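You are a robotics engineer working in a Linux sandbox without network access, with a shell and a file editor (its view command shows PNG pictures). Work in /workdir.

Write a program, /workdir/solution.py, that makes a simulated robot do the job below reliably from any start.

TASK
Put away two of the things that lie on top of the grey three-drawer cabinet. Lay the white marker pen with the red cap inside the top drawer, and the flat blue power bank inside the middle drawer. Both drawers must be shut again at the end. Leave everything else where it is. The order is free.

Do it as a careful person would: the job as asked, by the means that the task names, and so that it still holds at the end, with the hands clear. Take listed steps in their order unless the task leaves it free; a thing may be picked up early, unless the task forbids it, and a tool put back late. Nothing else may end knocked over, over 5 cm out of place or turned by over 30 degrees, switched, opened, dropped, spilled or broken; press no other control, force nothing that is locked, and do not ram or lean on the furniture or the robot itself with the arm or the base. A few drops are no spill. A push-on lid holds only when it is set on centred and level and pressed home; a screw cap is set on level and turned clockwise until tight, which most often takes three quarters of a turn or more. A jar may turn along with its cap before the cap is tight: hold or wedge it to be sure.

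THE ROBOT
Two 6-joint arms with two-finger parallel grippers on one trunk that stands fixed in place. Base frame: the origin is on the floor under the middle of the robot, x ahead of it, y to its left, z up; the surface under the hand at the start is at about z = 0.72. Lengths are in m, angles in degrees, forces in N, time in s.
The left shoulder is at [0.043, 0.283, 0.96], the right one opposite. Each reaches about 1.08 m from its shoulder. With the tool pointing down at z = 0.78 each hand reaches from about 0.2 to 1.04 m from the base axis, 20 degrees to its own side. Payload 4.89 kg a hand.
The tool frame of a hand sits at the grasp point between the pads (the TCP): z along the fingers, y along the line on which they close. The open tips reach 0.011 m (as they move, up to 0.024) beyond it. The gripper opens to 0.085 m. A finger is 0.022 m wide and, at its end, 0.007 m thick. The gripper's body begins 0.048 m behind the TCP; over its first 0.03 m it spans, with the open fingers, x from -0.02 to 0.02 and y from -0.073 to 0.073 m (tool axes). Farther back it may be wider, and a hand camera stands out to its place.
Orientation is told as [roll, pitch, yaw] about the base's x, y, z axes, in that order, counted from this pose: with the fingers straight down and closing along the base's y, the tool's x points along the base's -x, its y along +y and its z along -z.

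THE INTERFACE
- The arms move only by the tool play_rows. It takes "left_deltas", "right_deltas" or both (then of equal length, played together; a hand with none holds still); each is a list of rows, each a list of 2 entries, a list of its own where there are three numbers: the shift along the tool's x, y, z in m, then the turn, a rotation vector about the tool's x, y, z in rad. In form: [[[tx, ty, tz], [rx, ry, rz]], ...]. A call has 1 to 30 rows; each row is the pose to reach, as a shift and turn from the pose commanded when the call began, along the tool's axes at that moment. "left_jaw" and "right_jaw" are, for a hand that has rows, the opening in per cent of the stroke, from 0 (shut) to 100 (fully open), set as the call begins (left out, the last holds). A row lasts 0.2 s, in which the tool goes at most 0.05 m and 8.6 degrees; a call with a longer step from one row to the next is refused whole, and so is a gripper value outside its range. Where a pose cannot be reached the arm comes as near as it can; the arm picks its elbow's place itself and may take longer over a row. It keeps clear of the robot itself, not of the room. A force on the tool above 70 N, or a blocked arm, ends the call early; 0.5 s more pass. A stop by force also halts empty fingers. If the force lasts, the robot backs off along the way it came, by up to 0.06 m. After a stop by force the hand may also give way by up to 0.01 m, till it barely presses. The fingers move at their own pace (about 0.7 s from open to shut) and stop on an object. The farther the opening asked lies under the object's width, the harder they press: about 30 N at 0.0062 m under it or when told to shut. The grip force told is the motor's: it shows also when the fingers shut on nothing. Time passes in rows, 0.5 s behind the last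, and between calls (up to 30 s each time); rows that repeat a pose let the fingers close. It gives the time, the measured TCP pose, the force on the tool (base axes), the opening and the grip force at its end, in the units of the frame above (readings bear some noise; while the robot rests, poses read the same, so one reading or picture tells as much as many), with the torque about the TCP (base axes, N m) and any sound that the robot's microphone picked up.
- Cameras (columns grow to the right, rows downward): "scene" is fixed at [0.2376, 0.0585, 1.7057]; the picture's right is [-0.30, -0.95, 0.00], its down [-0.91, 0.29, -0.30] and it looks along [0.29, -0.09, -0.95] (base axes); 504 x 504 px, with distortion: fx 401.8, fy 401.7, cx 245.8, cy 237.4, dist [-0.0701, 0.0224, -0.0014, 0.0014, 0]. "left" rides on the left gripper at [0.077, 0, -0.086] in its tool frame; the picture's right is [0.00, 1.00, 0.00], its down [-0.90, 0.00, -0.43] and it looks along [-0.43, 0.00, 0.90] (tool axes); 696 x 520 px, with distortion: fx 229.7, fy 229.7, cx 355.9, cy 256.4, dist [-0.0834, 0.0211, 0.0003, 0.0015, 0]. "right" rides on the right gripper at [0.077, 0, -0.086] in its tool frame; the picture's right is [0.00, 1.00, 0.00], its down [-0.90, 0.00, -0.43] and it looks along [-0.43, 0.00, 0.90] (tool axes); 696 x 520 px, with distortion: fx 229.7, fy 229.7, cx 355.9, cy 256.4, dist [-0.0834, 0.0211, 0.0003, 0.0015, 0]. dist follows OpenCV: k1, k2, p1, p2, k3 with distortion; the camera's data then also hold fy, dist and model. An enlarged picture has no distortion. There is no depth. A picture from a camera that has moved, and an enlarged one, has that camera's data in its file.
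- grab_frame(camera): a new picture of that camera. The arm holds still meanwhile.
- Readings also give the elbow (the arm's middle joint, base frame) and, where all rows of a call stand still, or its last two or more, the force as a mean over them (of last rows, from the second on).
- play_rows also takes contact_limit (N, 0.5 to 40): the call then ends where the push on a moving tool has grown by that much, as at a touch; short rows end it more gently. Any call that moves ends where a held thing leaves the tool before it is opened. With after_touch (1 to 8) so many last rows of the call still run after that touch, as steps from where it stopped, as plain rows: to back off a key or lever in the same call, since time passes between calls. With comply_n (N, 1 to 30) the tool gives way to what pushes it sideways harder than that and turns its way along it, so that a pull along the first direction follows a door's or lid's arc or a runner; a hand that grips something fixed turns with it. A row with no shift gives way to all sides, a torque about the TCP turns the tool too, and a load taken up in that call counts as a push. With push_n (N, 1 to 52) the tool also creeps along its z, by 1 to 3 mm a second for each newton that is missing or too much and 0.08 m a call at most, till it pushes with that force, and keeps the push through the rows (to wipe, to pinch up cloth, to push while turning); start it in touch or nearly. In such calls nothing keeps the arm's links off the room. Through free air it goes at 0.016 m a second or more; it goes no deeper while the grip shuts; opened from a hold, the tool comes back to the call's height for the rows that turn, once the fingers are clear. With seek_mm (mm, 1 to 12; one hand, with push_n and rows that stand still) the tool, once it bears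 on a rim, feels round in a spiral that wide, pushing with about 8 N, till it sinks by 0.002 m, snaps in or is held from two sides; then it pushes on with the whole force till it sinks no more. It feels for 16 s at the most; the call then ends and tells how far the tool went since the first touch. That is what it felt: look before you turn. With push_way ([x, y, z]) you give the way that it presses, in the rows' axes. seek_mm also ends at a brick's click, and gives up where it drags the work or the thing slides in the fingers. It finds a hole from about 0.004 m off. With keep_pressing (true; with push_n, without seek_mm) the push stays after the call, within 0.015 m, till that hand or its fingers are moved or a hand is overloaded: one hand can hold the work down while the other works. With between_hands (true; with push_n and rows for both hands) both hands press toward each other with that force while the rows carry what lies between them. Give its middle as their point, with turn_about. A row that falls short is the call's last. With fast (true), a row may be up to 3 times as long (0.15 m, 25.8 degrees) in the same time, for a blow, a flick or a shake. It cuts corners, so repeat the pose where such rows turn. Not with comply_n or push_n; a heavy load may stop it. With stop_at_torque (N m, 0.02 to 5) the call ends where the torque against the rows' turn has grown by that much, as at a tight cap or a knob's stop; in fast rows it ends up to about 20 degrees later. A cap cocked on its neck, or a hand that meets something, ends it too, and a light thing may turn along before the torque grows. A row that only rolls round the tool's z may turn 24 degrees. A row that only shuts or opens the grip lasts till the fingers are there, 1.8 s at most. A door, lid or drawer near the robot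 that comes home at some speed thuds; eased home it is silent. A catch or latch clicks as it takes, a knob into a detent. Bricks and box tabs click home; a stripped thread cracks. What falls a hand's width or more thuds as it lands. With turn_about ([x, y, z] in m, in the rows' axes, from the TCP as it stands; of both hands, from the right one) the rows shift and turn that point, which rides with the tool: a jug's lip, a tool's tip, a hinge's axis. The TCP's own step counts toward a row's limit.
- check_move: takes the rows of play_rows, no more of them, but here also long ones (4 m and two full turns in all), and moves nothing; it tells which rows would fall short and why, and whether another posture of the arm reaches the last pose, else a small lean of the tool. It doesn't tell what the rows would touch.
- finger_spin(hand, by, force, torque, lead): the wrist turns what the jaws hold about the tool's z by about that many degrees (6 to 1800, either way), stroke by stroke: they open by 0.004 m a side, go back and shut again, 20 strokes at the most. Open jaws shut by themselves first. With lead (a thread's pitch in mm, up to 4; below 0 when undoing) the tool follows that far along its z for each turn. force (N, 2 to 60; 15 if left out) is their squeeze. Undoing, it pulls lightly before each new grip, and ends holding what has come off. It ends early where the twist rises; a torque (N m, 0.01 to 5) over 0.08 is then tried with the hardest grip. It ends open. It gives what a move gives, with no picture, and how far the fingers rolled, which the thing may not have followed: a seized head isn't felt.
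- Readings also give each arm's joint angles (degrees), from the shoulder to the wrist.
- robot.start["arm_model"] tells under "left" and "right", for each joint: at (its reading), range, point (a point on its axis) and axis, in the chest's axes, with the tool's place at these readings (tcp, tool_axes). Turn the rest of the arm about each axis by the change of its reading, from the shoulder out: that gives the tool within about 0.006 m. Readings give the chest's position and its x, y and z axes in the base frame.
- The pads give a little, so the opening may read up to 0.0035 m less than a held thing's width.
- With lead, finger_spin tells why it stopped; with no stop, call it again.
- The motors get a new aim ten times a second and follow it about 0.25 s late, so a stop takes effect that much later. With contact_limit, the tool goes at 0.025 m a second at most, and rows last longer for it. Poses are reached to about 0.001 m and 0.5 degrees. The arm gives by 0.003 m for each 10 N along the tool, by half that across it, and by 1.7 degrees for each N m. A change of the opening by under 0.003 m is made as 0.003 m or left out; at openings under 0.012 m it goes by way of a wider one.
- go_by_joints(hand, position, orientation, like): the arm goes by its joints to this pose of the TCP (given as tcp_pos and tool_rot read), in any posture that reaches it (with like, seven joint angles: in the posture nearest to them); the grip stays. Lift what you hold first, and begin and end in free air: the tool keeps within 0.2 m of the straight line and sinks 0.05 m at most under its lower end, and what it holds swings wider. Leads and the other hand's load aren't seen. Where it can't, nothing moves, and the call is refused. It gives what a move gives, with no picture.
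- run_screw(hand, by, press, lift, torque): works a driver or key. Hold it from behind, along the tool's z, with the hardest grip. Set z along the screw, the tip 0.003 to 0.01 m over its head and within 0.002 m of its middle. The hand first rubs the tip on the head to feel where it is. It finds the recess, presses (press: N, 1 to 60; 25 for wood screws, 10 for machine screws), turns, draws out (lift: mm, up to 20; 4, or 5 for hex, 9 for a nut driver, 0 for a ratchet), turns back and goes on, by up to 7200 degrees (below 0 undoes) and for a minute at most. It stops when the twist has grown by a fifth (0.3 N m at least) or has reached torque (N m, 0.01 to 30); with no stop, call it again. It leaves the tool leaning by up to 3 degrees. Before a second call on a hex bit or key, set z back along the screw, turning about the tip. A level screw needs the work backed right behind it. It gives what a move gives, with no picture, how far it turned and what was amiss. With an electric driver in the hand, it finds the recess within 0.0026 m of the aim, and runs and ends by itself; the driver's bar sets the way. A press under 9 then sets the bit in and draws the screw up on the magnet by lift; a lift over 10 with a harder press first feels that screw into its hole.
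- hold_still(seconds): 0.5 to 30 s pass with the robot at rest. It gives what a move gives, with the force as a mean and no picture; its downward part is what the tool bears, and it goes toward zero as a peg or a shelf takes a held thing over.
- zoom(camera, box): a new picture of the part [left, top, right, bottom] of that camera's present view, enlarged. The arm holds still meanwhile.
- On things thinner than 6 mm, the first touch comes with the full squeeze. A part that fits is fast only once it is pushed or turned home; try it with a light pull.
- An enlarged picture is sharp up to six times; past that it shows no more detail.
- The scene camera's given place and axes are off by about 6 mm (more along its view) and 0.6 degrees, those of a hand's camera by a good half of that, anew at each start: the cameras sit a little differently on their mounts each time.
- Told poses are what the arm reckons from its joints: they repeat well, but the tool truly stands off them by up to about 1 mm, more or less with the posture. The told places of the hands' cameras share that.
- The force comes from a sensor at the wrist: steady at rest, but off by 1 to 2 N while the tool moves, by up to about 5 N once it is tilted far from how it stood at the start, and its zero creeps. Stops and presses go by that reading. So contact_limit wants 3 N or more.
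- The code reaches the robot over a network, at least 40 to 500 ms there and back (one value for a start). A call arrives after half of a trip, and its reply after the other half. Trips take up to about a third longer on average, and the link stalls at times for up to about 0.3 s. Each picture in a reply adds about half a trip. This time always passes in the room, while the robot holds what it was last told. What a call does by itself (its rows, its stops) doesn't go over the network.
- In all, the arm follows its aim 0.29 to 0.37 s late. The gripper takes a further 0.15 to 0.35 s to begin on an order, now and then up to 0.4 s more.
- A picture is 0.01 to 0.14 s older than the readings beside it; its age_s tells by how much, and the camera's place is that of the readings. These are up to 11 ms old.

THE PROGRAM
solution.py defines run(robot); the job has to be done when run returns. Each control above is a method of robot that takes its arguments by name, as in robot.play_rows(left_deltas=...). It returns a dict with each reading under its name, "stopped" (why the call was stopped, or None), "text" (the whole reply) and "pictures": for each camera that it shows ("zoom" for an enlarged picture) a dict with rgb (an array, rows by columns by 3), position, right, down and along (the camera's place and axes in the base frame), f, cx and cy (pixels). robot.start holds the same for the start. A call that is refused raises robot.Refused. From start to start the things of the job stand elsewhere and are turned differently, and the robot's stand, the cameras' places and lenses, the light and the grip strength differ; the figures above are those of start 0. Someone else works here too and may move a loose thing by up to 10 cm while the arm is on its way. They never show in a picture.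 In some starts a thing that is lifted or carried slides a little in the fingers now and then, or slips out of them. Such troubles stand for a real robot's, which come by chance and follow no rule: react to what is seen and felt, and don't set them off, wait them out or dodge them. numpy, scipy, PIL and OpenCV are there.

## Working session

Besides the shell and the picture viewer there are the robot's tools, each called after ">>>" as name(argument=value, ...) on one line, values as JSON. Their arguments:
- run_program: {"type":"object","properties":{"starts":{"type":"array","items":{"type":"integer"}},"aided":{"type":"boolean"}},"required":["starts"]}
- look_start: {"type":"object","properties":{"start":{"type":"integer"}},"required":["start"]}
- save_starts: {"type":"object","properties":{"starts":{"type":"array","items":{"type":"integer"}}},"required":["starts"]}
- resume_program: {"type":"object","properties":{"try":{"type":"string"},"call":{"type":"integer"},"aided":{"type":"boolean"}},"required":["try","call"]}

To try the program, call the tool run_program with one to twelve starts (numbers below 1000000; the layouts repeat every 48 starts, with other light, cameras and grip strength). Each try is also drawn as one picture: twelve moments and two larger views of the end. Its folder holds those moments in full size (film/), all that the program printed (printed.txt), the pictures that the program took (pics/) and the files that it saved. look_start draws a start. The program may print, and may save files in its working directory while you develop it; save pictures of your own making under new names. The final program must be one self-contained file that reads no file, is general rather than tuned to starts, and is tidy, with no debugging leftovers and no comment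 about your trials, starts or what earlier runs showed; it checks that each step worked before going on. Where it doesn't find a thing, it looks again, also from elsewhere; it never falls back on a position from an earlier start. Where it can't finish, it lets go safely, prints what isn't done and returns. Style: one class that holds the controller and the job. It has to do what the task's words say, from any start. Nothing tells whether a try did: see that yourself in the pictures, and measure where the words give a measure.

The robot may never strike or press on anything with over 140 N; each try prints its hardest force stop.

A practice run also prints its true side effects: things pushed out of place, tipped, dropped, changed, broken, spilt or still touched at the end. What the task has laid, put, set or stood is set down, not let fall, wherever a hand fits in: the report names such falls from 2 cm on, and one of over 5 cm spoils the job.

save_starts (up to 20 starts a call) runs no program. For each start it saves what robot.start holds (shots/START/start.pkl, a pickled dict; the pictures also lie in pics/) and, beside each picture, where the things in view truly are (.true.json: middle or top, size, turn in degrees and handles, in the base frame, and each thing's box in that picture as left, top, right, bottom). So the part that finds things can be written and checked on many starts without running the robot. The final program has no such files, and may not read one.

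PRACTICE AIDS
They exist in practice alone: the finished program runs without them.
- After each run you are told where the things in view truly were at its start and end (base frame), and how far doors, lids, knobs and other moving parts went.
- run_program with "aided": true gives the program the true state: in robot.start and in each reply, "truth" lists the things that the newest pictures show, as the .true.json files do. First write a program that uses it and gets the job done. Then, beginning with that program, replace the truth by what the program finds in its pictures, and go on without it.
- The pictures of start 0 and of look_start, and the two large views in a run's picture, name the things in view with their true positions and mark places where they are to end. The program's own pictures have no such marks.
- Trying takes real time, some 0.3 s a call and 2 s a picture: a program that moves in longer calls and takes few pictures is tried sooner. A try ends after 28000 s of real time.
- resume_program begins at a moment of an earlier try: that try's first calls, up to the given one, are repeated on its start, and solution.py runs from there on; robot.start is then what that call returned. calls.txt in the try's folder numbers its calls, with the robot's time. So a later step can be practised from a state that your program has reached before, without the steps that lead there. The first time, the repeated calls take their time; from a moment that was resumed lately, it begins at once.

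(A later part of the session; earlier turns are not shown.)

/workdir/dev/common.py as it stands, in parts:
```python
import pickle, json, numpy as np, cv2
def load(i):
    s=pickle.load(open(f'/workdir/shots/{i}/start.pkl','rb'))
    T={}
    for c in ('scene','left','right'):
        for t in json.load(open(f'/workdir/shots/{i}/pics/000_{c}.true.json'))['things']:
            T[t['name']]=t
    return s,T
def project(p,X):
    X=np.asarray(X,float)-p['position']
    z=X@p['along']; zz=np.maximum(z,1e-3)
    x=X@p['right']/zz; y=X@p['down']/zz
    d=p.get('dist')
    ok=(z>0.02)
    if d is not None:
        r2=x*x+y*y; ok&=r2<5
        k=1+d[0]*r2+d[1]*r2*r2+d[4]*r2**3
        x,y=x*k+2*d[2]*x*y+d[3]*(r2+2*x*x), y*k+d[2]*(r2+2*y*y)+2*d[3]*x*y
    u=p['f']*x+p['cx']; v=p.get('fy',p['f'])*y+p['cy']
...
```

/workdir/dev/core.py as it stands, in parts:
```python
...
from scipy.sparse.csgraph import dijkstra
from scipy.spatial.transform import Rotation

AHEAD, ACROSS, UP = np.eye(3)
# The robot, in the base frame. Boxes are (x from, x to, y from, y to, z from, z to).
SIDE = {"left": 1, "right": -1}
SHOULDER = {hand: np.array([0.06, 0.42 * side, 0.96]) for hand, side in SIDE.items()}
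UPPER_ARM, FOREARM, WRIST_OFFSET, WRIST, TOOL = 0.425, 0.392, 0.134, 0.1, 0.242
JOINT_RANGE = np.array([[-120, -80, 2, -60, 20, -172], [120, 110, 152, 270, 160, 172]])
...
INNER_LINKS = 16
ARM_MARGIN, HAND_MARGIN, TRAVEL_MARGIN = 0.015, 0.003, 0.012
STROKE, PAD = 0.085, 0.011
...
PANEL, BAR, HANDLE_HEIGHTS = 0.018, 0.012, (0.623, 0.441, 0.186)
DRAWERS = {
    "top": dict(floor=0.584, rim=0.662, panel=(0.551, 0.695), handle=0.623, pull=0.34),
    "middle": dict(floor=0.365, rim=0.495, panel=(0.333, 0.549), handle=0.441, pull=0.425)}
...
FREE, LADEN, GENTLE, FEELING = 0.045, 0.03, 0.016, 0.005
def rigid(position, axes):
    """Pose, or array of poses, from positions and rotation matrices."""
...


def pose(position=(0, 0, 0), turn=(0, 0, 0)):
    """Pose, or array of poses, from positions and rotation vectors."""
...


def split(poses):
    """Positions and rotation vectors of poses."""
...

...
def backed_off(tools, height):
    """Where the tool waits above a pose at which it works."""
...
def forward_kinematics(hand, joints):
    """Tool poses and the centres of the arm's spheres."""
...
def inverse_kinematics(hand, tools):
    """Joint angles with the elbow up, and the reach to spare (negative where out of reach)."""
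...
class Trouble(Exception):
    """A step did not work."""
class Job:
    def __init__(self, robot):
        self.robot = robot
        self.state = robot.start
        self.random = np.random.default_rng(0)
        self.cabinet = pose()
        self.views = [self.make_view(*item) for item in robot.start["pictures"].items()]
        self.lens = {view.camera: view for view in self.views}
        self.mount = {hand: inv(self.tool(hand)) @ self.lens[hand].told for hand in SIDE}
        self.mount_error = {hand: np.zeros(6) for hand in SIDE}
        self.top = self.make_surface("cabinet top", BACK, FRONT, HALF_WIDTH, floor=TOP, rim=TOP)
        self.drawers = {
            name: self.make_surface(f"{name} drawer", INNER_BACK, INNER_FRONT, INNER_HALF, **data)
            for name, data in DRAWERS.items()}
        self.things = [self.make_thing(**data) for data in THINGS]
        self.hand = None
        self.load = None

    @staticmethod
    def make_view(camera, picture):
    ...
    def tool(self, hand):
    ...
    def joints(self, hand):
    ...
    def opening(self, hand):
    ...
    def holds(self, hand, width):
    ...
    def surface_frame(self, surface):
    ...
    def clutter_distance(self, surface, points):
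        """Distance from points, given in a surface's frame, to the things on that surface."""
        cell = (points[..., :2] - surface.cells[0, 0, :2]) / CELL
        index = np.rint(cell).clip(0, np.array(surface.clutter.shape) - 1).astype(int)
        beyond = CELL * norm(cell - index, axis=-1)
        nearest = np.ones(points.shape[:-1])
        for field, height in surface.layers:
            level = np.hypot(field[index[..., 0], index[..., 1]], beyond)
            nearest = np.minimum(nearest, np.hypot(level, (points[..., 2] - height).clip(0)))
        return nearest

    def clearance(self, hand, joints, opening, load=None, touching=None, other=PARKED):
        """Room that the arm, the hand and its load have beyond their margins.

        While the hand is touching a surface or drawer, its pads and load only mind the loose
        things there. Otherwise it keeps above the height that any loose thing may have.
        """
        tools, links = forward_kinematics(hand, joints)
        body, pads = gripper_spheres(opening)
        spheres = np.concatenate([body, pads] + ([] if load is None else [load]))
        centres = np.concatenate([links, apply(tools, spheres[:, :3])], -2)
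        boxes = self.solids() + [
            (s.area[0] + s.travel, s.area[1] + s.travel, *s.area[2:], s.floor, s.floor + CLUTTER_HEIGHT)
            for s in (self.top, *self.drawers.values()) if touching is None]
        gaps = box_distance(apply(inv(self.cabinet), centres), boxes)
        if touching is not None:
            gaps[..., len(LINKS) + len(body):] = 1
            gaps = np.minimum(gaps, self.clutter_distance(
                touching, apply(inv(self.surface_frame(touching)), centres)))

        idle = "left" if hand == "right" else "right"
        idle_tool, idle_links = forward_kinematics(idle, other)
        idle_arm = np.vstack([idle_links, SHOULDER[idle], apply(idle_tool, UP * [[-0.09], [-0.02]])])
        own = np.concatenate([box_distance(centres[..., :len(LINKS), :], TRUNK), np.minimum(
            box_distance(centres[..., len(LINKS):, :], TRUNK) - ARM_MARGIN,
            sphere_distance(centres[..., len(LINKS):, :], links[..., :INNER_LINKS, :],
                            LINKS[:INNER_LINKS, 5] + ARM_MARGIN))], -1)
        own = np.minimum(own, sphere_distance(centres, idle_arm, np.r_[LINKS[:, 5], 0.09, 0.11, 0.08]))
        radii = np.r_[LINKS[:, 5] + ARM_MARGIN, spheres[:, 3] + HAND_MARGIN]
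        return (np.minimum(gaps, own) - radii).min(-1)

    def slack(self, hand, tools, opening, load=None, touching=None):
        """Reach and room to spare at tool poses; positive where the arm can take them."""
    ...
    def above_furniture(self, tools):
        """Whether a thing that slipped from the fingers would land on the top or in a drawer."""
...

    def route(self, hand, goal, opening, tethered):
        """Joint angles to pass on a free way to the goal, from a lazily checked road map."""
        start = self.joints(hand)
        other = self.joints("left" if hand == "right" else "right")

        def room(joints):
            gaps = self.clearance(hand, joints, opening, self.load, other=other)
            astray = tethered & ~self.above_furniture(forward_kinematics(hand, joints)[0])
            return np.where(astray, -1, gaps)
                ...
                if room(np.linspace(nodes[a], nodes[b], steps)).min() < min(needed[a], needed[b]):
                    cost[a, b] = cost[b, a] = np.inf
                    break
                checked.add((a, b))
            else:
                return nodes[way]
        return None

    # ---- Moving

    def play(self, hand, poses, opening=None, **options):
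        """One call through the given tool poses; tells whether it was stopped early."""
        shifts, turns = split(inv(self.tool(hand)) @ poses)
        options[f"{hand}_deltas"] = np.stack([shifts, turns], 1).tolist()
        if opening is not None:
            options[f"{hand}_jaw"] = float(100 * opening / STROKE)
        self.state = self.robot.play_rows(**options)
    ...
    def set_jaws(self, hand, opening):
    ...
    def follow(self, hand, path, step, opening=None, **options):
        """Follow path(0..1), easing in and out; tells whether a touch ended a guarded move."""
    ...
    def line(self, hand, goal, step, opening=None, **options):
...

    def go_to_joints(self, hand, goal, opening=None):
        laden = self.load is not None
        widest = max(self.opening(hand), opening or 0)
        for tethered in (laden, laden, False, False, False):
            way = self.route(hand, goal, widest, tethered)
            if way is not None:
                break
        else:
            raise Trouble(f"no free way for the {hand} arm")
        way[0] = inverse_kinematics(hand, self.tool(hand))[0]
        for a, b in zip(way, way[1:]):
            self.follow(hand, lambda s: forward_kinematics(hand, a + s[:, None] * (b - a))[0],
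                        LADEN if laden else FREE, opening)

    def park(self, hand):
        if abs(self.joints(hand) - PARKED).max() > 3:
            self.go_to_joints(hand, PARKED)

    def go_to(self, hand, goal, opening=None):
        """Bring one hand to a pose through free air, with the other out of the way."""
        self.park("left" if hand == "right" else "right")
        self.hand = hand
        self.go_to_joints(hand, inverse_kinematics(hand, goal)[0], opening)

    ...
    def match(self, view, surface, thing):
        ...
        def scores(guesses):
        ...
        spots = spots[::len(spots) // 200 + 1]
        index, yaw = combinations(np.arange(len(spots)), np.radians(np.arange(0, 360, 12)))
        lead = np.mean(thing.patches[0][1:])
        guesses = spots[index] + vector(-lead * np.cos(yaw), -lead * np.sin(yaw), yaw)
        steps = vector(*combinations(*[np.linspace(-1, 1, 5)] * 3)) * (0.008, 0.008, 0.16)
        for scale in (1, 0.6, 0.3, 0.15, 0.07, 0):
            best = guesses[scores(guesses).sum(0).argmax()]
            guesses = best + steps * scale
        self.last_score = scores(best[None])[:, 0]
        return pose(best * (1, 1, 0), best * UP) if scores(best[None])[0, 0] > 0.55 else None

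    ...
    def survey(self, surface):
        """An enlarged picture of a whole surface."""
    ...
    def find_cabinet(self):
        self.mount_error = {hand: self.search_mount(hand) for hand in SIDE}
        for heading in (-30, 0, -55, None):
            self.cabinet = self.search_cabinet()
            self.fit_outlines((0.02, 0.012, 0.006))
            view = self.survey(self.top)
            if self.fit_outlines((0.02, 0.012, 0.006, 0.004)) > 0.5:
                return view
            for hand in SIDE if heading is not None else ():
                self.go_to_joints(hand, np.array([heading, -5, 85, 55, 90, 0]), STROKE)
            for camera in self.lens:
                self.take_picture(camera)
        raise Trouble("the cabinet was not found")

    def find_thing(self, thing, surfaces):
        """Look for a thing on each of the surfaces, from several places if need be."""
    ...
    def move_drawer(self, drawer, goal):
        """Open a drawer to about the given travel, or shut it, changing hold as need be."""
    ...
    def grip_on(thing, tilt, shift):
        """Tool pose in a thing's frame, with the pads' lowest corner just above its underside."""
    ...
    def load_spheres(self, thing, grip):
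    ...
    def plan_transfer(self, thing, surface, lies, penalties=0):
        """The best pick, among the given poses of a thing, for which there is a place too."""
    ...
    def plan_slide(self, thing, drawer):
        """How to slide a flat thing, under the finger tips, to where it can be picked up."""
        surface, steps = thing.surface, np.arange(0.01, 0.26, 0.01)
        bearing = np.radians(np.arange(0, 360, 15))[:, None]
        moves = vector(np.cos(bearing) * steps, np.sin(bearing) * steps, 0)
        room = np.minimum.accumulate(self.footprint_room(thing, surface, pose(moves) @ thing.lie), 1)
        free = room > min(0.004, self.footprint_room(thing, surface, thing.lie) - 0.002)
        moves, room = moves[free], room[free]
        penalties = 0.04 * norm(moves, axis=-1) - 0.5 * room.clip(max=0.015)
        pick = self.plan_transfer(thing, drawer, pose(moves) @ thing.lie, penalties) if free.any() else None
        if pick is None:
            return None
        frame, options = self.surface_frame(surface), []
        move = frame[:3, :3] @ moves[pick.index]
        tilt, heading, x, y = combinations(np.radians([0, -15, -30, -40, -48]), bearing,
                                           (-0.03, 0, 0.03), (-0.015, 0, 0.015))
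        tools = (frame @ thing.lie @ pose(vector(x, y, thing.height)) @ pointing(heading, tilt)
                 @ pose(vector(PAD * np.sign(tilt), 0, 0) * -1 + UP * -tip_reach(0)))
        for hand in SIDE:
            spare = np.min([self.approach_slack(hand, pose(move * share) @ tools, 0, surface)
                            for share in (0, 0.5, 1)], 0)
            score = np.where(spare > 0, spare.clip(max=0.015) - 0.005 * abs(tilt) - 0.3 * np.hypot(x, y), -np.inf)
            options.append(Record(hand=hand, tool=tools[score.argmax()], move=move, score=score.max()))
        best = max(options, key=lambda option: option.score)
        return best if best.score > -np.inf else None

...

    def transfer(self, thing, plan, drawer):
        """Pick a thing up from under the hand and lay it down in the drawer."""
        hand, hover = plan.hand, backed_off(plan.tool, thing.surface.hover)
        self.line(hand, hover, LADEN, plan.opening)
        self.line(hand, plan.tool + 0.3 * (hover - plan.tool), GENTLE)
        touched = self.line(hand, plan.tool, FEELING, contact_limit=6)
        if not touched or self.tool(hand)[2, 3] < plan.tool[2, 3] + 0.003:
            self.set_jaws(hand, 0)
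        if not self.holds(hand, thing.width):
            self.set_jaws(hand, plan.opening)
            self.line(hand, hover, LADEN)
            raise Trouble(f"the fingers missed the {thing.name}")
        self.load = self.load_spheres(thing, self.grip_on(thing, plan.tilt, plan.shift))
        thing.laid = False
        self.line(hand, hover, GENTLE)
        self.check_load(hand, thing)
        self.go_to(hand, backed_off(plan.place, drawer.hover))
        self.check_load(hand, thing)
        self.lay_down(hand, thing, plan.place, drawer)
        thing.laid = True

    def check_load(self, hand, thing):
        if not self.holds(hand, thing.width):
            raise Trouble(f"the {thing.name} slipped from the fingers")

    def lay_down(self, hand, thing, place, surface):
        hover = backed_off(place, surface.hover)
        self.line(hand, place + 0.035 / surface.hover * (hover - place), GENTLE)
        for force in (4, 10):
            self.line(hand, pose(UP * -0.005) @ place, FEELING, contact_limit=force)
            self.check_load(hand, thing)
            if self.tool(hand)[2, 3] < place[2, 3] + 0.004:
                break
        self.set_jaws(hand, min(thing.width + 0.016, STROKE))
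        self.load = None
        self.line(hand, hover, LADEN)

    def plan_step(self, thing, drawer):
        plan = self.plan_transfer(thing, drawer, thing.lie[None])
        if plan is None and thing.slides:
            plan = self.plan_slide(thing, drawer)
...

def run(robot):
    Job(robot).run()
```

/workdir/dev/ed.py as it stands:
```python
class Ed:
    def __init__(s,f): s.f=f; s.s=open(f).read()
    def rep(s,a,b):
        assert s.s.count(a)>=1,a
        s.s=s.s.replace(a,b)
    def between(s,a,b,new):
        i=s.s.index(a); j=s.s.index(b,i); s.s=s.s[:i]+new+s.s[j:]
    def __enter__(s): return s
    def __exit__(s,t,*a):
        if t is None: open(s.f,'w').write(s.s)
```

```bash
cd /workdir/dev && cp core.py core_v0.py && python3 - <<'E'
from ed import Ed
with Ed('core.py') as e:
    e.rep('''        self.hand = None
        self.load = None
''','''        self.hand = None
        self.load = None
        self.leeway = 0
''')
    e.rep('''(points[..., 2] - height).clip(0)))
        return nearest
''','''(points[..., 2] - height).clip(0)))
        return nearest + self.leeway
''')
    e.between('    def route(self','    # ---- Moving','''    def search_route(self, hand, start, goal, opening, load, tethered, margin):
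        """Joint angles to pass on a free way to the goal, from a lazily checked road map."""
        other = self.joints(OTHER[hand])

        def room(joints):
            gaps = self.clearance(hand, joints, opening, load, other=other)
            astray = tethered & ~self.above_furniture(forward_kinematics(hand, joints)[0])
            return np.where(astray, -1, gaps)

        count, draw = 700, self.random
        blend = start + draw.uniform(-0.5, 1.5, (count, 1)).clip(0, 1) * (goal - start)
        spread = draw.choice([0, 0.15, 0.4, 1], (count, 1))
        tools = forward_kinematics(hand, blend + spread * draw.normal(0, 15, (count, 6)))[0]
        tools[:, :3, 3] += spread * draw.normal(0, 0.1, (count, 3))
        tools[:, 2, 3] += 0.5 * draw.random(count) ** 2
        nodes, spare = inverse_kinematics(hand, tools)
        nodes = np.vstack([start, goal, nodes[(spare > 0) & (room(nodes) > margin)][:120]])
        needed = np.minimum(room(nodes) - 0.002, margin)
        places = forward_kinematics(hand, nodes)[0][:, :3, 3]
        cost = 4 + cdist(nodes, nodes) / 15 + cdist(places, places) / FREE
        checked = set()
        for _ in range(400 if needed.min() > -0.5 else 0):
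            previous = dijkstra(cost, indices=1, return_predecessors=True)[1]
            if previous[0] < 0:
                break
            way = [0]
            while way[-1] != 1:
                way.append(previous[way[-1]])
            for a, b in set(zip(way, way[1:])) - checked:
                steps = 3 + int(abs(nodes[a] - nodes[b]) @ (1, 1, 1, 1, 0.3, 0.3))
                if room(np.linspace(nodes[a], nodes[b], steps)).min() < min(needed[a], needed[b]):
                    cost[a, b] = cost[b, a] = np.inf
                    break
                checked.add((a, b))
            else:
                return nodes[way]
        return None

    def route(self, hand, start, goal, opening, load=None):
        """A free way, with as much room as can be had; a load stays low over the furniture."""
        for tethered in (load is not None, False):
            for margin in (0.012, 0.006, 0.002):
                way = self.search_route(hand, start, goal, opening, load, tethered, margin)
                if way is not None:
                    return way
        raise Trouble(f"no free way for the {hand} arm")

''')
    e.rep('ARM_MARGIN, HAND_MARGIN, TRAVEL_MARGIN = 0.015, 0.003, 0.012','ARM_MARGIN, HAND_MARGIN = 0.015, 0.003')
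    e.rep('from scipy.spatial.transform','from scipy.spatial.distance import cdist\nfrom scipy.spatial.transform')
    e.rep('SIDE = {"left": 1, "right": -1}\n','SIDE = {"left": 1, "right": -1}\nOTHER = {"left": "right", "right": "left"}\n')
    e.rep('idle = "left" if hand == "right" else "right"','idle = OTHER[hand]')
    e.between('    def go_to_joints(','    def park(','''    def travel(self, hand, way, step, opening=None):
        way[0] = inverse_kinematics(hand, self.tool(hand))[0]
        for a, b in zip(way, way[1:]):
            self.follow(hand, lambda s: forward_kinematics(hand, a + s[:, None] * (b - a))[0],
                        step, opening)

    def go_to_joints(self, hand, goal, opening=None):
        widest = max(self.opening(hand), opening or 0)
        self.travel(hand, self.route(hand, self.joints(hand), goal, widest), FREE, opening)

''')
    e.rep('self.park("left" if hand == "right" else "right")','self.park(OTHER[hand])')
    e.rep('''        self.hand = None
        self.load = None
''','''        self.hand = None
''')
    e.rep('''        self.last_score = scores(best[None])[:, 0]
''','')
    e.between('    def transfer(self','def run(robot)','''    def transfer(self, thing, plan, drawer):
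        """Pick up a thing that lies under the hand and lay it down in the drawer."""
        hand, hover = plan.hand, backed_off(plan.tool, thing.surface.hover)
        ends = inverse_kinematics(hand, np.array([hover, backed_off(plan.place, drawer.hover)]))[0]
        load = self.load_spheres(thing, self.grip_on(thing, plan.tilt, plan.shift))
        way = self.route(hand, *ends, thing.width, load)
        self.line(hand, hover, LADEN, plan.opening)
        self.line(hand, plan.tool + 0.3 * (hover - plan.tool), GENTLE)
        touched = self.line(hand, plan.tool, FEELING, contact_limit=6)
        if not touched or self.tool(hand)[2, 3] < plan.tool[2, 3] + 0.003:
            self.set_jaws(hand, 0)
        if not self.holds(hand, thing.width):
            self.set_jaws(hand, plan.opening)
            self.line(hand, hover, LADEN)
            raise Trouble(f"the fingers missed the {thing.name}")
        thing.laid = False
        try:
            self.line(hand, hover, GENTLE)
            self.check_load(hand, thing)
            self.travel(hand, way, LADEN)
            self.check_load(hand, thing)
            self.lay_down(hand, thing, plan.place, drawer)
        except Trouble:
            self.let_go(hand, thing)
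            raise
        thing.laid = True

    def check_load(self, hand, thing):
        if not self.holds(hand, thing.width):
            raise Trouble(f"the {thing.name} slipped from the fingers")

    def lay_down(self, hand, thing, place, surface):
        hover = backed_off(place, surface.hover)
        self.line(hand, place + 0.035 / surface.hover * (hover - place), GENTLE)
        for force in (4, 10):
            self.line(hand, pose(UP * -0.005) @ place, FEELING, contact_limit=force)
            self.check_load(hand, thing)
            if self.tool(hand)[2, 3] < place[2, 3] + 0.004:
                break
        self.set_jaws(hand, min(thing.width + 0.016, STROKE))
        self.line(hand, hover, LADEN)

    def let_go(self, hand, thing):
        """After a mishap, set down whatever the hand still holds, and lift the hand clear."""
        self.set_jaws(hand, None)
        start = self.tool(hand)
        if self.opening(hand) > 0.008:
            self.line(hand, pose(UP * (DRAWERS["middle"]["floor"] - start[2, 3])) @ start, FEELING,
                      contact_limit=5)
            self.set_jaws(hand, min(thing.width + 0.016, STROKE))
            self.line(hand, start, LADEN)
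        rise = pose(UP * np.linspace(0, 0.15, 16)[:, None]) @ start
        self.line(hand, rise[self.slack(hand, rise, STROKE).clip(max=0.005).argmax()], LADEN)

    def plan_step(self, thing, drawer):
        """A transfer, or else a slide; only where need be, closer to the other loose things."""
        for self.leeway in (0, 0.003, 0.006):
            plan = self.plan_transfer(thing, drawer, thing.lie[None])
            if plan is None and thing.slides:
                plan = self.plan_slide(thing, drawer)
            if plan is not None:
                break
        self.leeway = 0
        return plan

    def work_on(self, thing, drawer):
        """Go above a thing, look at it again, and slide or transfer it as it lies now."""
        close = False
        for _ in range(10):
            plan = self.plan_step(thing, drawer)
            if plan is None:
                raise Trouble(f"no way to grip the {thing.name}")
            hover = backed_off(plan.tool, thing.surface.hover)
            shift, turn = split(inv(self.tool(plan.hand)) @ hover)
            if not close or norm(shift) > 0.05 or norm(turn) > 0.5:
                self.go_to(plan.hand, hover, STROKE)
            elif plan.place is None:
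                self.slide(plan)
            else:
                return self.transfer(thing, plan, drawer)
            close = self.examine(self.take_picture(plan.hand), thing.surface, thing)
            if not close:
                raise Trouble(f"the {thing.name} is no longer where it was")

    def put_away(self, thing, drawer):
        """Bring a thing into its open drawer, and see that it lies there."""
        self.examine(self.survey(drawer), drawer, thing)
        if thing.lie is None:
            self.find_thing(thing, (self.top, drawer))
        for _ in range(6):
            inside = thing.surface is drawer
            if inside and (thing.laid or self.plan_step(thing, drawer) is None):
                return
            try:
                self.work_on(thing, drawer)
            except Trouble as trouble:
                print(f"Looking again: {trouble}.")
            self.find_thing(thing, (drawer, self.top) if thing.laid else (self.top, drawer))
        if thing.surface is not drawer:
            raise Trouble(f"the {thing.name} could not be put away")

    # ---- The job

    def attempt(self, step, *arguments):
        """Tells whether a step worked."""
        try:
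            step(*arguments)
        except (Trouble, self.robot.Refused) as trouble:
            print(f"Trouble: {trouble}.")
            return False
        return True

    def stow(self, thing):
        drawer = self.drawers[thing.drawer]
        for other in self.drawers.values():
            self.move_drawer(other, 0)
        self.examine(self.overview, self.top, thing)
        self.move_drawer(drawer, drawer.pull)
        self.put_away(thing, drawer)

    def run(self):
        waiting = list(self.things)
        if self.attempt(self.find_cabinet):
            for _ in range(2):
                waiting = [thing for thing in waiting if not self.attempt(self.stow, thing)]
            for drawer in self.drawers.values():
                self.attempt(self.move_drawer, drawer, 0)
            for hand in SIDE:
                self.attempt(self.park, hand)
        for thing in waiting:
            print(f"Not done: the {thing.name} is not in the {thing.drawer} drawer.")
        for drawer in self.drawers.values():
            if drawer.travel:
                print(f"Not done: the {drawer.name} is not shut.")


''')
    e.rep('''            view = self.survey(self.top)
            if self.fit_outlines((0.02, 0.012, 0.006, 0.004)) > 0.5:
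                return view
''','''            self.overview = self.survey(self.top)
            if self.fit_outlines((0.02, 0.012, 0.006, 0.004)) > 0.5:
                return
''')
    e.rep('''        self.hand = None
''','''        self.overview = None
        self.hand = None
''')
    e.rep('Record(hand=hand, tool=tools[score.argmax()], move=move, score=score.max())','Record(hand=hand, tool=tools[score.argmax()], move=move, place=None, score=score.max())')
E
cat > devwrap.py <<'E'


# ======== development logging ========
import pickle, time, traceback
np.set_printoptions(precision=3, suppress=True, linewidth=200)
class Spy:
    def __init__(s, r):
        s.r = r; s.start = r.start; s.Refused = r.Refused; s.truth = {}; s.n = 0; s.t = 0; s.note(r.start)
    def note(s, rep):
        s.t = rep.get('time_s', s.t)
        for t in rep.get('truth') or []:
            if t['name'] == 'marker pen' and 'first' in s.__dict__ and abs(t['centre'][2] - .593) < .01 and s.first is not None and False: continue
            s.truth[t['name']] = t
        s.last = rep.get('truth')
    def __getattr__(s, k):
        f = getattr(s.r, k)
        def g(**a):
            rep = f(**a); s.n += 1; s.note(rep)
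            if k == 'play_rows':
                h = 'left' if 'left_deltas' in a else 'right'
                ex = {x: v for x, v in a.items() if 'deltas' not in x and x != 'push_way'}
                txt = rep['text']; flags = [l for l in txt.splitlines() if any(w in l for w in ('heard', 'short', 'could not', 'left the', 'slid', 'slip'))]
                if rep['stopped'] or flags or set(ex) - {h + '_jaw'} or len(a[h + '_deltas']) == 1:
                    print(f"   #{s.n} t{s.t:.0f} {h[0]} n{len(a[h+'_deltas'])} {ex} p{np.array(rep[h+'_tcp_pos'])} F{np.array(rep[h+'_contact_force']).round(1)} w{rep[h+'_width']:.4f} g{rep[h+'_grip_force']:.0f} {str(rep['stopped'])[:110] if rep['stopped'] else ''} {flags or ''}")
            return rep
        return g
class Dev(Job):
    k = 0
    def say(s, *a): print(f'[{s.robot.t:.0f}s #{s.robot.n}]', *a)
    def truecab(s):
        d = s.robot.truth.get('top gear cabinet drawer') or s.robot.truth.get('middle gear cabinet drawer')
        if 'cab' not in s.__dict__ and d:
            a = np.array(d['axis'], float); a /= norm(a); o = np.array(d['handles'][0]) - a * d['now']; o[2] = 0
            s.cab = rigid(o, np.array([a, np.cross(UP, a), UP]).T)
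        return s.__dict__.get('cab')
    def fit_outlines(s, r):
        v = super().fit_outlines(r); c = s.truecab()
        s.say('fit', f'{v:.2f}', 'cab', s.cabinet[:2, 3], np.degrees(split(s.cabinet)[1][2]).round(2), '' if c is None else ('err', 1e3 * split(inv(c) @ s.cabinet)[0][:2], np.degrees(split(inv(c) @ s.cabinet)[1][2]).round(2)), {h: (1e3 * e).round(1) for h, e in s.mount_error.items()})
        return v
    def take_picture(s, camera, box=None):
        v = super().take_picture(camera, box); v.truth = s.robot.last; v.n = s.robot.n
        return v
    def examine(s, view, surface, thing):
        ok = super().examine(view, surface, thing); msg = ''
        if ok:
            W = s.surface_frame(surface) @ thing.lie; msg = f'at {thing.lie[:2, 3]} {np.degrees(split(thing.lie)[1][2]):.0f}'
            c = [t for t in getattr(view, 'truth', None) or [] if t['name'].startswith({'marker': 'marker pen'}.get(thing.name, thing.name))]
            if c:
                t = min(c, key=lambda t: norm(np.array(t['centre']) - W[:3, 3]))
                d = (inv(W) @ np.r_[t['centre'], 1])[:3]; a = t['yaw'] + (90 if thing.slides else 0) - np.degrees(split(W)[1][2])
                msg += f' err {(1e3 * d[:2]).round(1)} {(a + 90) % 180 - 90:.1f}'
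        s.say(f'examine[{s.k}]', surface.name, thing.name, ok, msg)
        d = dict(vars(view)); d['colour'] = d['colour'].astype(np.float16)
        pickle.dump(dict(view=d, surface=surface.name, thing=thing.name, cabinet=s.cabinet, mount_error=s.mount_error, mount=s.mount, travel={n: x.travel for n, x in s.drawers.items()},
                         clutter=surface.clutter.astype(np.int8), lie=thing.lie if ok else None, state={k: v for k, v in s.state.items() if k != 'pictures'}), open(f'e{s.k:02d}.pkl', 'wb')); s.k += 1
        return ok
    def shift_drawer(s, drawer, hand, hold, width, goal):
        l = inv(s.cabinet) @ hold
        s.say('drawer', drawer.name, hand, 'bar' if width == BAR else 'panel', f'{drawer.travel:.3f}->{goal:.3f}', l[:3, 3], 'z', l[:3, 2])
        super().shift_drawer(drawer, hand, hold, width, goal); s.say('  travel', f'{drawer.travel:.4f}')
    def plan_step(s, thing, drawer):
        t = time.process_time(); p = super().plan_step(thing, drawer)
        if p is None: s.say('no plan')
        elif p.place is None: s.say('plan slide', p.hand, p.move, f'tilt {np.degrees(np.arccos(-p.tool[2, 2])):.0f} cpu {time.process_time() - t:.1f}')
        else: s.say('plan', thing.name, p.hand, f'tilt {p.tilt} shift {p.shift} open {p.opening:.3f} score {1e3 * p.score:.0f},{1e3 * p.total:.0f} place', (inv(s.surface_frame(drawer)) @ p.place)[:3, 3], f'cpu {time.process_time() - t:.1f}')
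        return p
    def transfer(s, thing, p, d):
        s.say('TRANSFER pick', p.tool[:3, 3], 'place', p.place[:3, 3]); super().transfer(thing, p, d)
    def slide(s, p):
        s.say('SLIDE', p.tool[:3, 3]); super().slide(p)
def run(robot):
    job = Dev(Spy(robot))
    try:
        job.run()
    except Exception:
        print('CRASH', traceback.format_exc())
    job.say('end')
E
cat > mk.sh <<'E'
#!/bin/sh
cd /workdir/dev
if [ "$1" = final ]; then cp core.py ../solution.py; else cat core.py devwrap.py > ../solution.py; fi
python3 -m py_compile ../solution.py && echo built $1
E
chmod +x mk.sh; ./mk.sh; export OMP_NUM_THREADS=1 OPENBLAS_NUM_THREADS=1; timeout 300 python3 fake.py 0 0 14 25 2
```

```text
built
0/0 ok t236 c84 p9 cpu10 l:bar 0.34 r:mar t0 s0.0 o0.04 [12,41] @-0.26,-0.00 l:bar 0.00 l:bar 0.43 r:SLIDE 0.03 tilt30 r:pow t-30 s0 o0.09 [9,21] @-0.30,-0.07 l:bar 0.00 
14/0 FAIL t269 c110 p19 cpu158 l:bar 0.17 l:pan 0.34 l:mar t-40 s0.02 o0.04 [6,33] @-0.26,0.03 l:pan 0.08 l:bar 0.00 l:bar 0.15 l:pan 0.35 l:SLIDE 0.03 tilt30 l:pow t-10 s0 o0.09 [11,28] l:pow t-10 s0 o0.09 [11,28] l:pow t-10 s0 o0.09 [11,28] l:pow t-10 s0 o0.09 [11,28] l:pow t-10 s0 o0.09 [11,28] l:pow t-10 s0 o0.09 [11,28] l:pan 0.10 l:bar 0.00 Looking again: no free way for the left arm. | Trouble: the power bank could not be put away. | Trouble: the middle drawer could not be moved. | Not done: the power bank is not in the middle drawer.
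25/0 ok t253 c103 p7 cpu24 l:bar 0.17 l:pan 0.34 l:mar t-30 s0.0 o0.09 [1,29] @-0.26,-0.04 l:pan 0.06 l:bar 0.00 l:bar 0.15 l:pan 0.35 r:pow t-20 s0 o0.09 [10,30] @-0.28,-0.09 r:pan 0.10 r:bar 0.00 
2/0 ok t210 c76 p8 cpu9 r:bar 0.34 r:mar t-10 s0.02 o0.04 [9,38] @-0.26,-0.07 l:bar 0.00 l:bar 0.42 r:pow t20 s0 o0.09 [2,13] @-0.27,-0.09 l:bar 0.00 Looking again: no way to grip the marker.
```

>>> run_program(starts=[0,2,9], aided=true)

```text
start 0: the program ran to its end; ended at 242 s after 92 calls; force stops 0; side effects: none; picture: runs/006_start0/film.png
truly, at the start (base frame, m): top gear cabinet drawer middle [0.802, -0.165, 0.606], slid to 0.0 (shut 0.0, open 0.455); marker pen middle [0.843, -0.283, 0.729], turned -134.0 degrees; middle gear cabinet drawer middle [0.799, -0.162, 0.408], slid to 0.0 (shut 0.0, open 0.455); power bank middle [1.011, -0.152, 0.728], turned -132.0 degrees; torch middle [0.738, -0.266, 0.742], turned -129.0 degrees; highlighter middle [0.937, -0.426, 0.728], turned -107.0 degrees
truly, at the end (base frame, m): top gear cabinet drawer middle [0.802, -0.165, 0.606], slid to -0.0 (shut 0.0, open 0.455); marker pen middle [0.823, -0.184, 0.593], turned -120.0 degrees; middle gear cabinet drawer middle [0.799, -0.162, 0.408], slid to -0.0 (shut 0.0, open 0.455); power bank middle [0.891, -0.173, 0.373], turned -150.0 degrees
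truly, parts that move: top gear cabinet drawer slides from 0 (shut) to 455 (open) mm: 0 at the start, 0 to 342.2 on the way, -0 at the end; middle gear cabinet drawer slides from 0 (shut) to 455 (open) mm: 0 at the start, 0 to 427.8 on the way, -0 at the end; bottom gear cabinet drawer slides from 0 (shut) to 455 (open) mm: 0 at the start, 0 to 0 on the way, 0 at the end
33s #50]   travel 0.4277
[139s #53] examine[5] middle drawer power bank False 
[139s #53] plan slide right [-0.03  0.    0.  ] tilt 30 cpu 0.6
[154s #57] examine[6] cabinet top power bank True at [-0.374 -0.156] -176 err [ 0.4 -0.7] -0.5
[154s #57] plan slide right [-0.015 -0.026  0.   ] tilt 30 cpu 0.6
[154s #57] SLIDE [ 1.008 -0.151  0.763]
   #60 t162 r n10 {'contact_limit': 5} p[ 1.009 -0.151  0.763] F[0.1 0.1 0.2] w0.0000 g24 stopped in row 9 (right hand): the force on the tool changed by as much as was asked; the commanded pose now l 
   #61 t163 r n3 {'push_n': 8} p[ 1.009 -0.151  0.762] F[-1.9 -0.8  9. ] w0.0000 g21  
   #62 t165 r n6 {'push_n': 8} p[ 0.994 -0.175  0.762] F[1.7 2.  6.7] w0.0000 g20  
[168s #65] examine[7] cabinet top power bank True at [-0.382 -0.127] 3 err [-0.5  1.3] -0.2
[168s #65] plan power bank right tilt -30 shift 0 open 0.085 score 8,23 place [-0.301 -0.056  0.022] cpu 0.2
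[171s #67] examine[8] cabinet top power bank True at [-0.381 -0.128] 3 err [-0.7  1.9] -0.2
[171s #67] plan power bank right tilt -30 shift 0 open 0.085 score 8,23 place [-0.301 -0.056  0.022] cpu 0.2
[171s #67] TRANSFER pick [ 0.994 -0.174  0.742] place [0.587 0.132 0.387]
   #70 t178 r n8 {'contact_limit': 6} p[ 0.995 -0.174  0.742] F[-0.4  0.1 -0.1] w0.0848 g0  
   #71 t180 r n1 {'right_jaw': 0.0} p[ 0.995 -0.174  0.743] F[-0.3 -0.3 -0.1] w0.0680 g30  
   #76 t196 r n11 {'contact_limit': 4} p[0.587 0.133 0.388] F[-0.8 -0.4 -0.7] w0.0680 g30 stopped in row 11 (right hand): the force on the tool changed by as much as was asked; the commanded pose now  
   #77 t197 r n1 {'right_jaw': 98.82352941176471} p[0.587 0.133 0.388] F[-0.8 -0.6 -0.1] w0.0844 g0  
[202s #80] examine[9] middle drawer power bank True at [-0.305 -0.056] 165 err [ 0.2 -1.5] -0.1
[202s #80] drawer middle drawer left bar 0.428->0.000 [ 0.005 -0.027  0.448] z [-0.439  0.643 -0.628]
   #85 t220 l n9 {'contact_limit': 8} p[0.35  0.328 0.448] F[1.3 0.  2.5] w0.0360 g0  
   #86 t222 l n1 {'left_jaw': 0.0} p[0.349 0.328 0.448] F[-1.9  1.8  2.1] w0.0116 g30  
   #87 t228 l n28 {'comply_n': 12} p[0.642 0.035 0.448] F[ 1.8  0.7 -2.4] w0.0116 g30  
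   #88 t230 l n8 {'contact_limit': 12} p[0.651 0.026 0.448] F[0.3 1.8 1.7] w0.0116 g30 stopped in row 7 (left hand): the force on the tool changed by as much as was asked; the commanded pose now li ['heard: click']
   #89 t232 l n1 {'left_jaw': 42.352941176470594} p[0.651 0.026 0.448] F[0.9 0.3 2. ] w0.0364 g0  
[234s #90]   travel 0.0000
[242s #92] end

start 2: the program ran to its end; ended at 227 s after 84 calls; force stops 0; side effects: none; picture: runs/006_start2/film.png
truly, at the start (base frame, m): top gear cabinet drawer middle [0.802, -0.236, 0.606], slid to 0.0 (shut 0.0, open 0.455); marker pen middle [0.771, -0.041, 0.729], turned -131.0 degrees; middle gear cabinet drawer middle [0.799, -0.233, 0.408], slid to 0.0 (shut 0.0, open 0.455); power bank middle [0.905, -0.296, 0.728], turned -55.0 degrees; torch middle [0.732, -0.255, 0.742], turned -129.0 degrees; masking tape middle [0.86, -0.105, 0.732], turned -136.0 degrees; highlighter middle [0.931, -0.416, 0.728], turned -107.0 degrees
truly, at the end (base frame, m): top gear cabinet drawer middle [0.802, -0.236, 0.606], slid to 0.0 (shut 0.0, open 0.455); marker pen middle [0.874, -0.203, 0.593], turned -135.0 degrees; middle gear cabinet drawer middle [0.799, -0.233, 0.408], slid to -0.0 (shut 0.0, open 0.455); power bank middle [0.881, -0.238, 0.373], turned -180.0 degrees
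truly, parts that move: top gear cabinet drawer slides from 0 (shut) to 455 (open) mm: 0 at the start, 0 to 344.5 on the way, 0 at the end; middle gear cabinet drawer slides from 0 (shut) to 455 (open) mm: 0 at the start, 0 to 427 on the way, -0 at the end; bottom gear cabinet drawer slides from 0 (shut) to 455 (open) mm: 0 at the start, 0 to 0 on the way, 0 at the end
 [-0.351 -0.032] 80 err [3.1 1.9] -0.1
[104s #41] drawer middle drawer left bar 0.000->0.425 [ 0.005 -0.027  0.448] z [-0.439  0.643 -0.628]
   #45 t113 l n8 {'contact_limit': 8} p[ 0.65  -0.046  0.447] F[-1.3  1.9  0.3] w0.0363 g0  
   #46 t114 l n1 {'left_jaw': 0.0} p[ 0.65  -0.046  0.447] F[-0.4  1.7  1.4] w0.0115 g20  
   #48 t123 l n28 {'comply_n': 12} p[0.348 0.256 0.448] F[3.9 1.7 0.6] w0.0115 g20  
   #49 t125 l n1 {'left_jaw': 42.352941176470594} p[0.348 0.256 0.448] F[-1.2  1.6  0.5] w0.0363 g0  
[127s #50]   travel 0.4272
[136s #54] examine[6] middle drawer power bank False 
[136s #54] plan power bank right tilt -30 shift 0 open 0.085 score 3,19 place [-0.292 -0.057  0.022] cpu 0.4
[150s #58] examine[7] cabinet top power bank True at [-0.352 -0.03 ] -101 err [-1.2 -0.8] 0.2
[150s #58] plan power bank right tilt -30 shift 0 open 0.085 score 6,22 place [-0.292 -0.057  0.022] cpu 0.4
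[150s #58] TRANSFER pick [ 0.903 -0.296  0.742] place [0.579 0.067 0.387]
   #61 t158 r n8 {'contact_limit': 6} p[ 0.903 -0.296  0.742] F[-0.1  0.2  1.4] w0.0849 g0  
   #62 t160 r n1 {'right_jaw': 0.0} p[ 0.903 -0.296  0.742] F[-0.8  0.1  1.7] w0.0679 g20  
   #67 t178 r n11 {'contact_limit': 4} p[0.579 0.069 0.391] F[-0.9  0.4 -2.8] w0.0679 g20 stopped in row 11 (right hand): the force on the tool changed by as much as was asked; the commanded pose now  
   #68 t179 r n4 {'contact_limit': 10} p[0.579 0.069 0.391] F[0.  0.7 0. ] w0.0679 g20 stopped in row 4 (right hand): the force on the tool changed by as much as was asked; the commanded pose now l 
   #69 t181 r n1 {'right_jaw': 98.82352941176471} p[0.578 0.069 0.391] F[-0.5  0.5 -0.7] w0.0849 g0  
[186s #72] examine[8] middle drawer power bank True at [-0.295 -0.055] -45 err [0.6 0.1] -0.5
[186s #72] drawer middle drawer left bar 0.427->0.000 [ 0.005 -0.027  0.448] z [-0.439  0.643 -0.628]
   #77 t205 l n8 {'contact_limit': 8} p[0.347 0.255 0.448] F[-1.3  2.   0.7] w0.0363 g0  
   #78 t207 l n1 {'left_jaw': 0.0} p[0.347 0.255 0.448] F[-2.1  2.3  0.5] w0.0115 g20  
   #79 t213 l n28 {'comply_n': 12} p[ 0.64  -0.038  0.448] F[-6.2 -1.8  1.4] w0.0115 g20  
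   #80 t215 l n8 {'contact_limit': 12} p[ 0.649 -0.047  0.448] F[-2.4  4.6  0.4] w0.0115 g20 stopped in row 7 (left hand): the force on the tool changed by as much as was asked; the commanded pose now li ['heard: click']
   #81 t217 l n1 {'left_jaw': 42.352941176470594} p[ 0.649 -0.047  0.448] F[-1.5  2.4  0. ] w0.0363 g0  
[219s #82]   travel 0.0000
[227s #84] end

start 9: the program ran to its end; ended at 225 s after 83 calls; force stops 0; side effects: none; picture: runs/006_start9/film.png
truly, at the start (base frame, m): top gear cabinet drawer middle [0.838, -0.13, 0.606], slid to 0.0 (shut 0.0, open 0.455); marker pen middle [0.767, -0.186, 0.729], turned 40.0 degrees; middle gear cabinet drawer middle [0.834, -0.127, 0.408], slid to 0.0 (shut 0.0, open 0.455); power bank middle [0.993, -0.098, 0.728], turned 129.0 degrees; torch middle [0.793, -0.25, 0.742], turned -129.0 degrees; masking tape middle [0.895, 0.001, 0.732], turned -136.0 degrees; highlighter middle [0.991, -0.41, 0.728], turned -107.0 degrees
truly, at the end (base frame, m): top gear cabinet drawer middle [0.838, -0.13, 0.606], slid to -0.0 (shut 0.0, open 0.455); marker pen middle [0.907, -0.107, 0.593], turned 45.0 degrees; middle gear cabinet drawer middle [0.834, -0.127, 0.408], slid to -0.0 (shut 0.0, open 0.455); power bank middle [0.912, -0.195, 0.373], turned 75.0 degrees
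truly, parts that move: top gear cabinet drawer slides from 0 (shut) to 455 (open) mm: 0 at the start, 0 to 342.8 on the way, -0 at the end; middle gear cabinet drawer slides from 0 (shut) to 455 (open) mm: 0 at the start, 0 to 425.5 on the way, -0 at the end; bottom gear cabinet drawer slides from 0 (shut) to 455 (open) mm: 0 at the start, 0 to 0 on the way, 0 at the end
manded pose now li ['heard: click']
   #40 t108 l n1 {'left_jaw': 42.352941176470594} p[0.672 0.047 0.628] F[ 1.   0.3 -0.5] w0.0365 g0  
[110s #41]   travel 0.0000
[110s #41] examine[4] cabinet top power bank True at [-0.326 -0.131] -96 err [-2.9  5.4] -0.1
[110s #41] drawer middle drawer left bar 0.000->0.425 [ 0.007 -0.007  0.446] z [-0.612  0.643 -0.461]
   #45 t118 l n8 {'contact_limit': 8} p[0.676 0.047 0.447] F[ 0.8  0.2 -0.1] w0.0365 g0  
   #46 t119 l n1 {'left_jaw': 0.0} p[0.674 0.048 0.444] F[-1.3  4.8 -0.4] w0.0115 g25  
   #48 t127 l n29 {'comply_n': 12} p[0.373 0.349 0.445] F[-1.4 -7.1 -7.3] w0.0115 g24  
   #49 t129 l n1 {'left_jaw': 42.352941176470594} p[0.373 0.349 0.445] F[ 0.6  0.2 -0.5] w0.0365 g0  
[130s #50]   travel 0.4255
[138s #53] examine[5] middle drawer power bank False 
[138s #53] plan power bank right tilt 20 shift 0 open 0.085 score -5,0 place [-0.332 -0.004  0.022] cpu 0.2
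[154s #58] examine[6] cabinet top power bank True at [-0.32  -0.132] 84 err [3.6 0.4] -0.1
[154s #58] plan power bank right tilt 20 shift 0 open 0.085 score -4,2 place [-0.332 -0.004  0.022] cpu 0.2
[154s #58] TRANSFER pick [ 0.994 -0.097  0.742] place [0.612 0.105 0.387]
   #61 t163 r n8 {'contact_limit': 6} p[ 0.994 -0.097  0.742] F[ 0.9  0.  -0.5] w0.0851 g0  
   #62 t165 r n1 {'right_jaw': 0.0} p[ 0.994 -0.097  0.743] F[ 0.6 -0.4  0.4] w0.0678 g25  
   #67 t181 r n11 {'contact_limit': 4} p[0.612 0.105 0.388] F[ 1.3  1.1 -2. ] w0.0678 g25 stopped in row 11 (right hand): the force on the tool changed by as much as was asked; the commanded pose now  
   #68 t182 r n1 {'right_jaw': 98.82352941176471} p[0.612 0.105 0.388] F[0.9 0.9 0.5] w0.0848 g0  
[188s #72] examine[7] middle drawer power bank True at [-0.335 -0.007] 30 err [5.8 0.6] -0.1
[188s #72] drawer middle drawer left bar 0.425->0.000 [ 0.007 -0.007  0.446] z [-0.612  0.643 -0.461]
   #76 t204 l n9 {'contact_limit': 8} p[0.374 0.347 0.446] F[ 0.9  0.5 -0.5] w0.0355 g0  
   #77 t206 l n1 {'left_jaw': 0.0} p[0.374 0.347 0.444] F[-1.   3.4 -3.7] w0.0115 g25  
   #78 t212 l n28 {'comply_n': 12} p[0.665 0.056 0.444] F[ 1.  -0.5 -8.9] w0.0115 g24  
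   #79 t214 l n8 {'contact_limit': 12} p[0.674 0.047 0.444] F[-1.1  3.2 -0.2] w0.0115 g25 stopped in row 7 (left hand): the force on the tool changed by as much as was asked; the commanded pose now li ['heard: click']
   #80 t215 l n1 {'left_jaw': 42.352941176470594} p[0.674 0.047 0.444] F[ 1.   0.6 -0.8] w0.0365 g0  
[217s #81]   travel 0.0000
[225s #83] end
```

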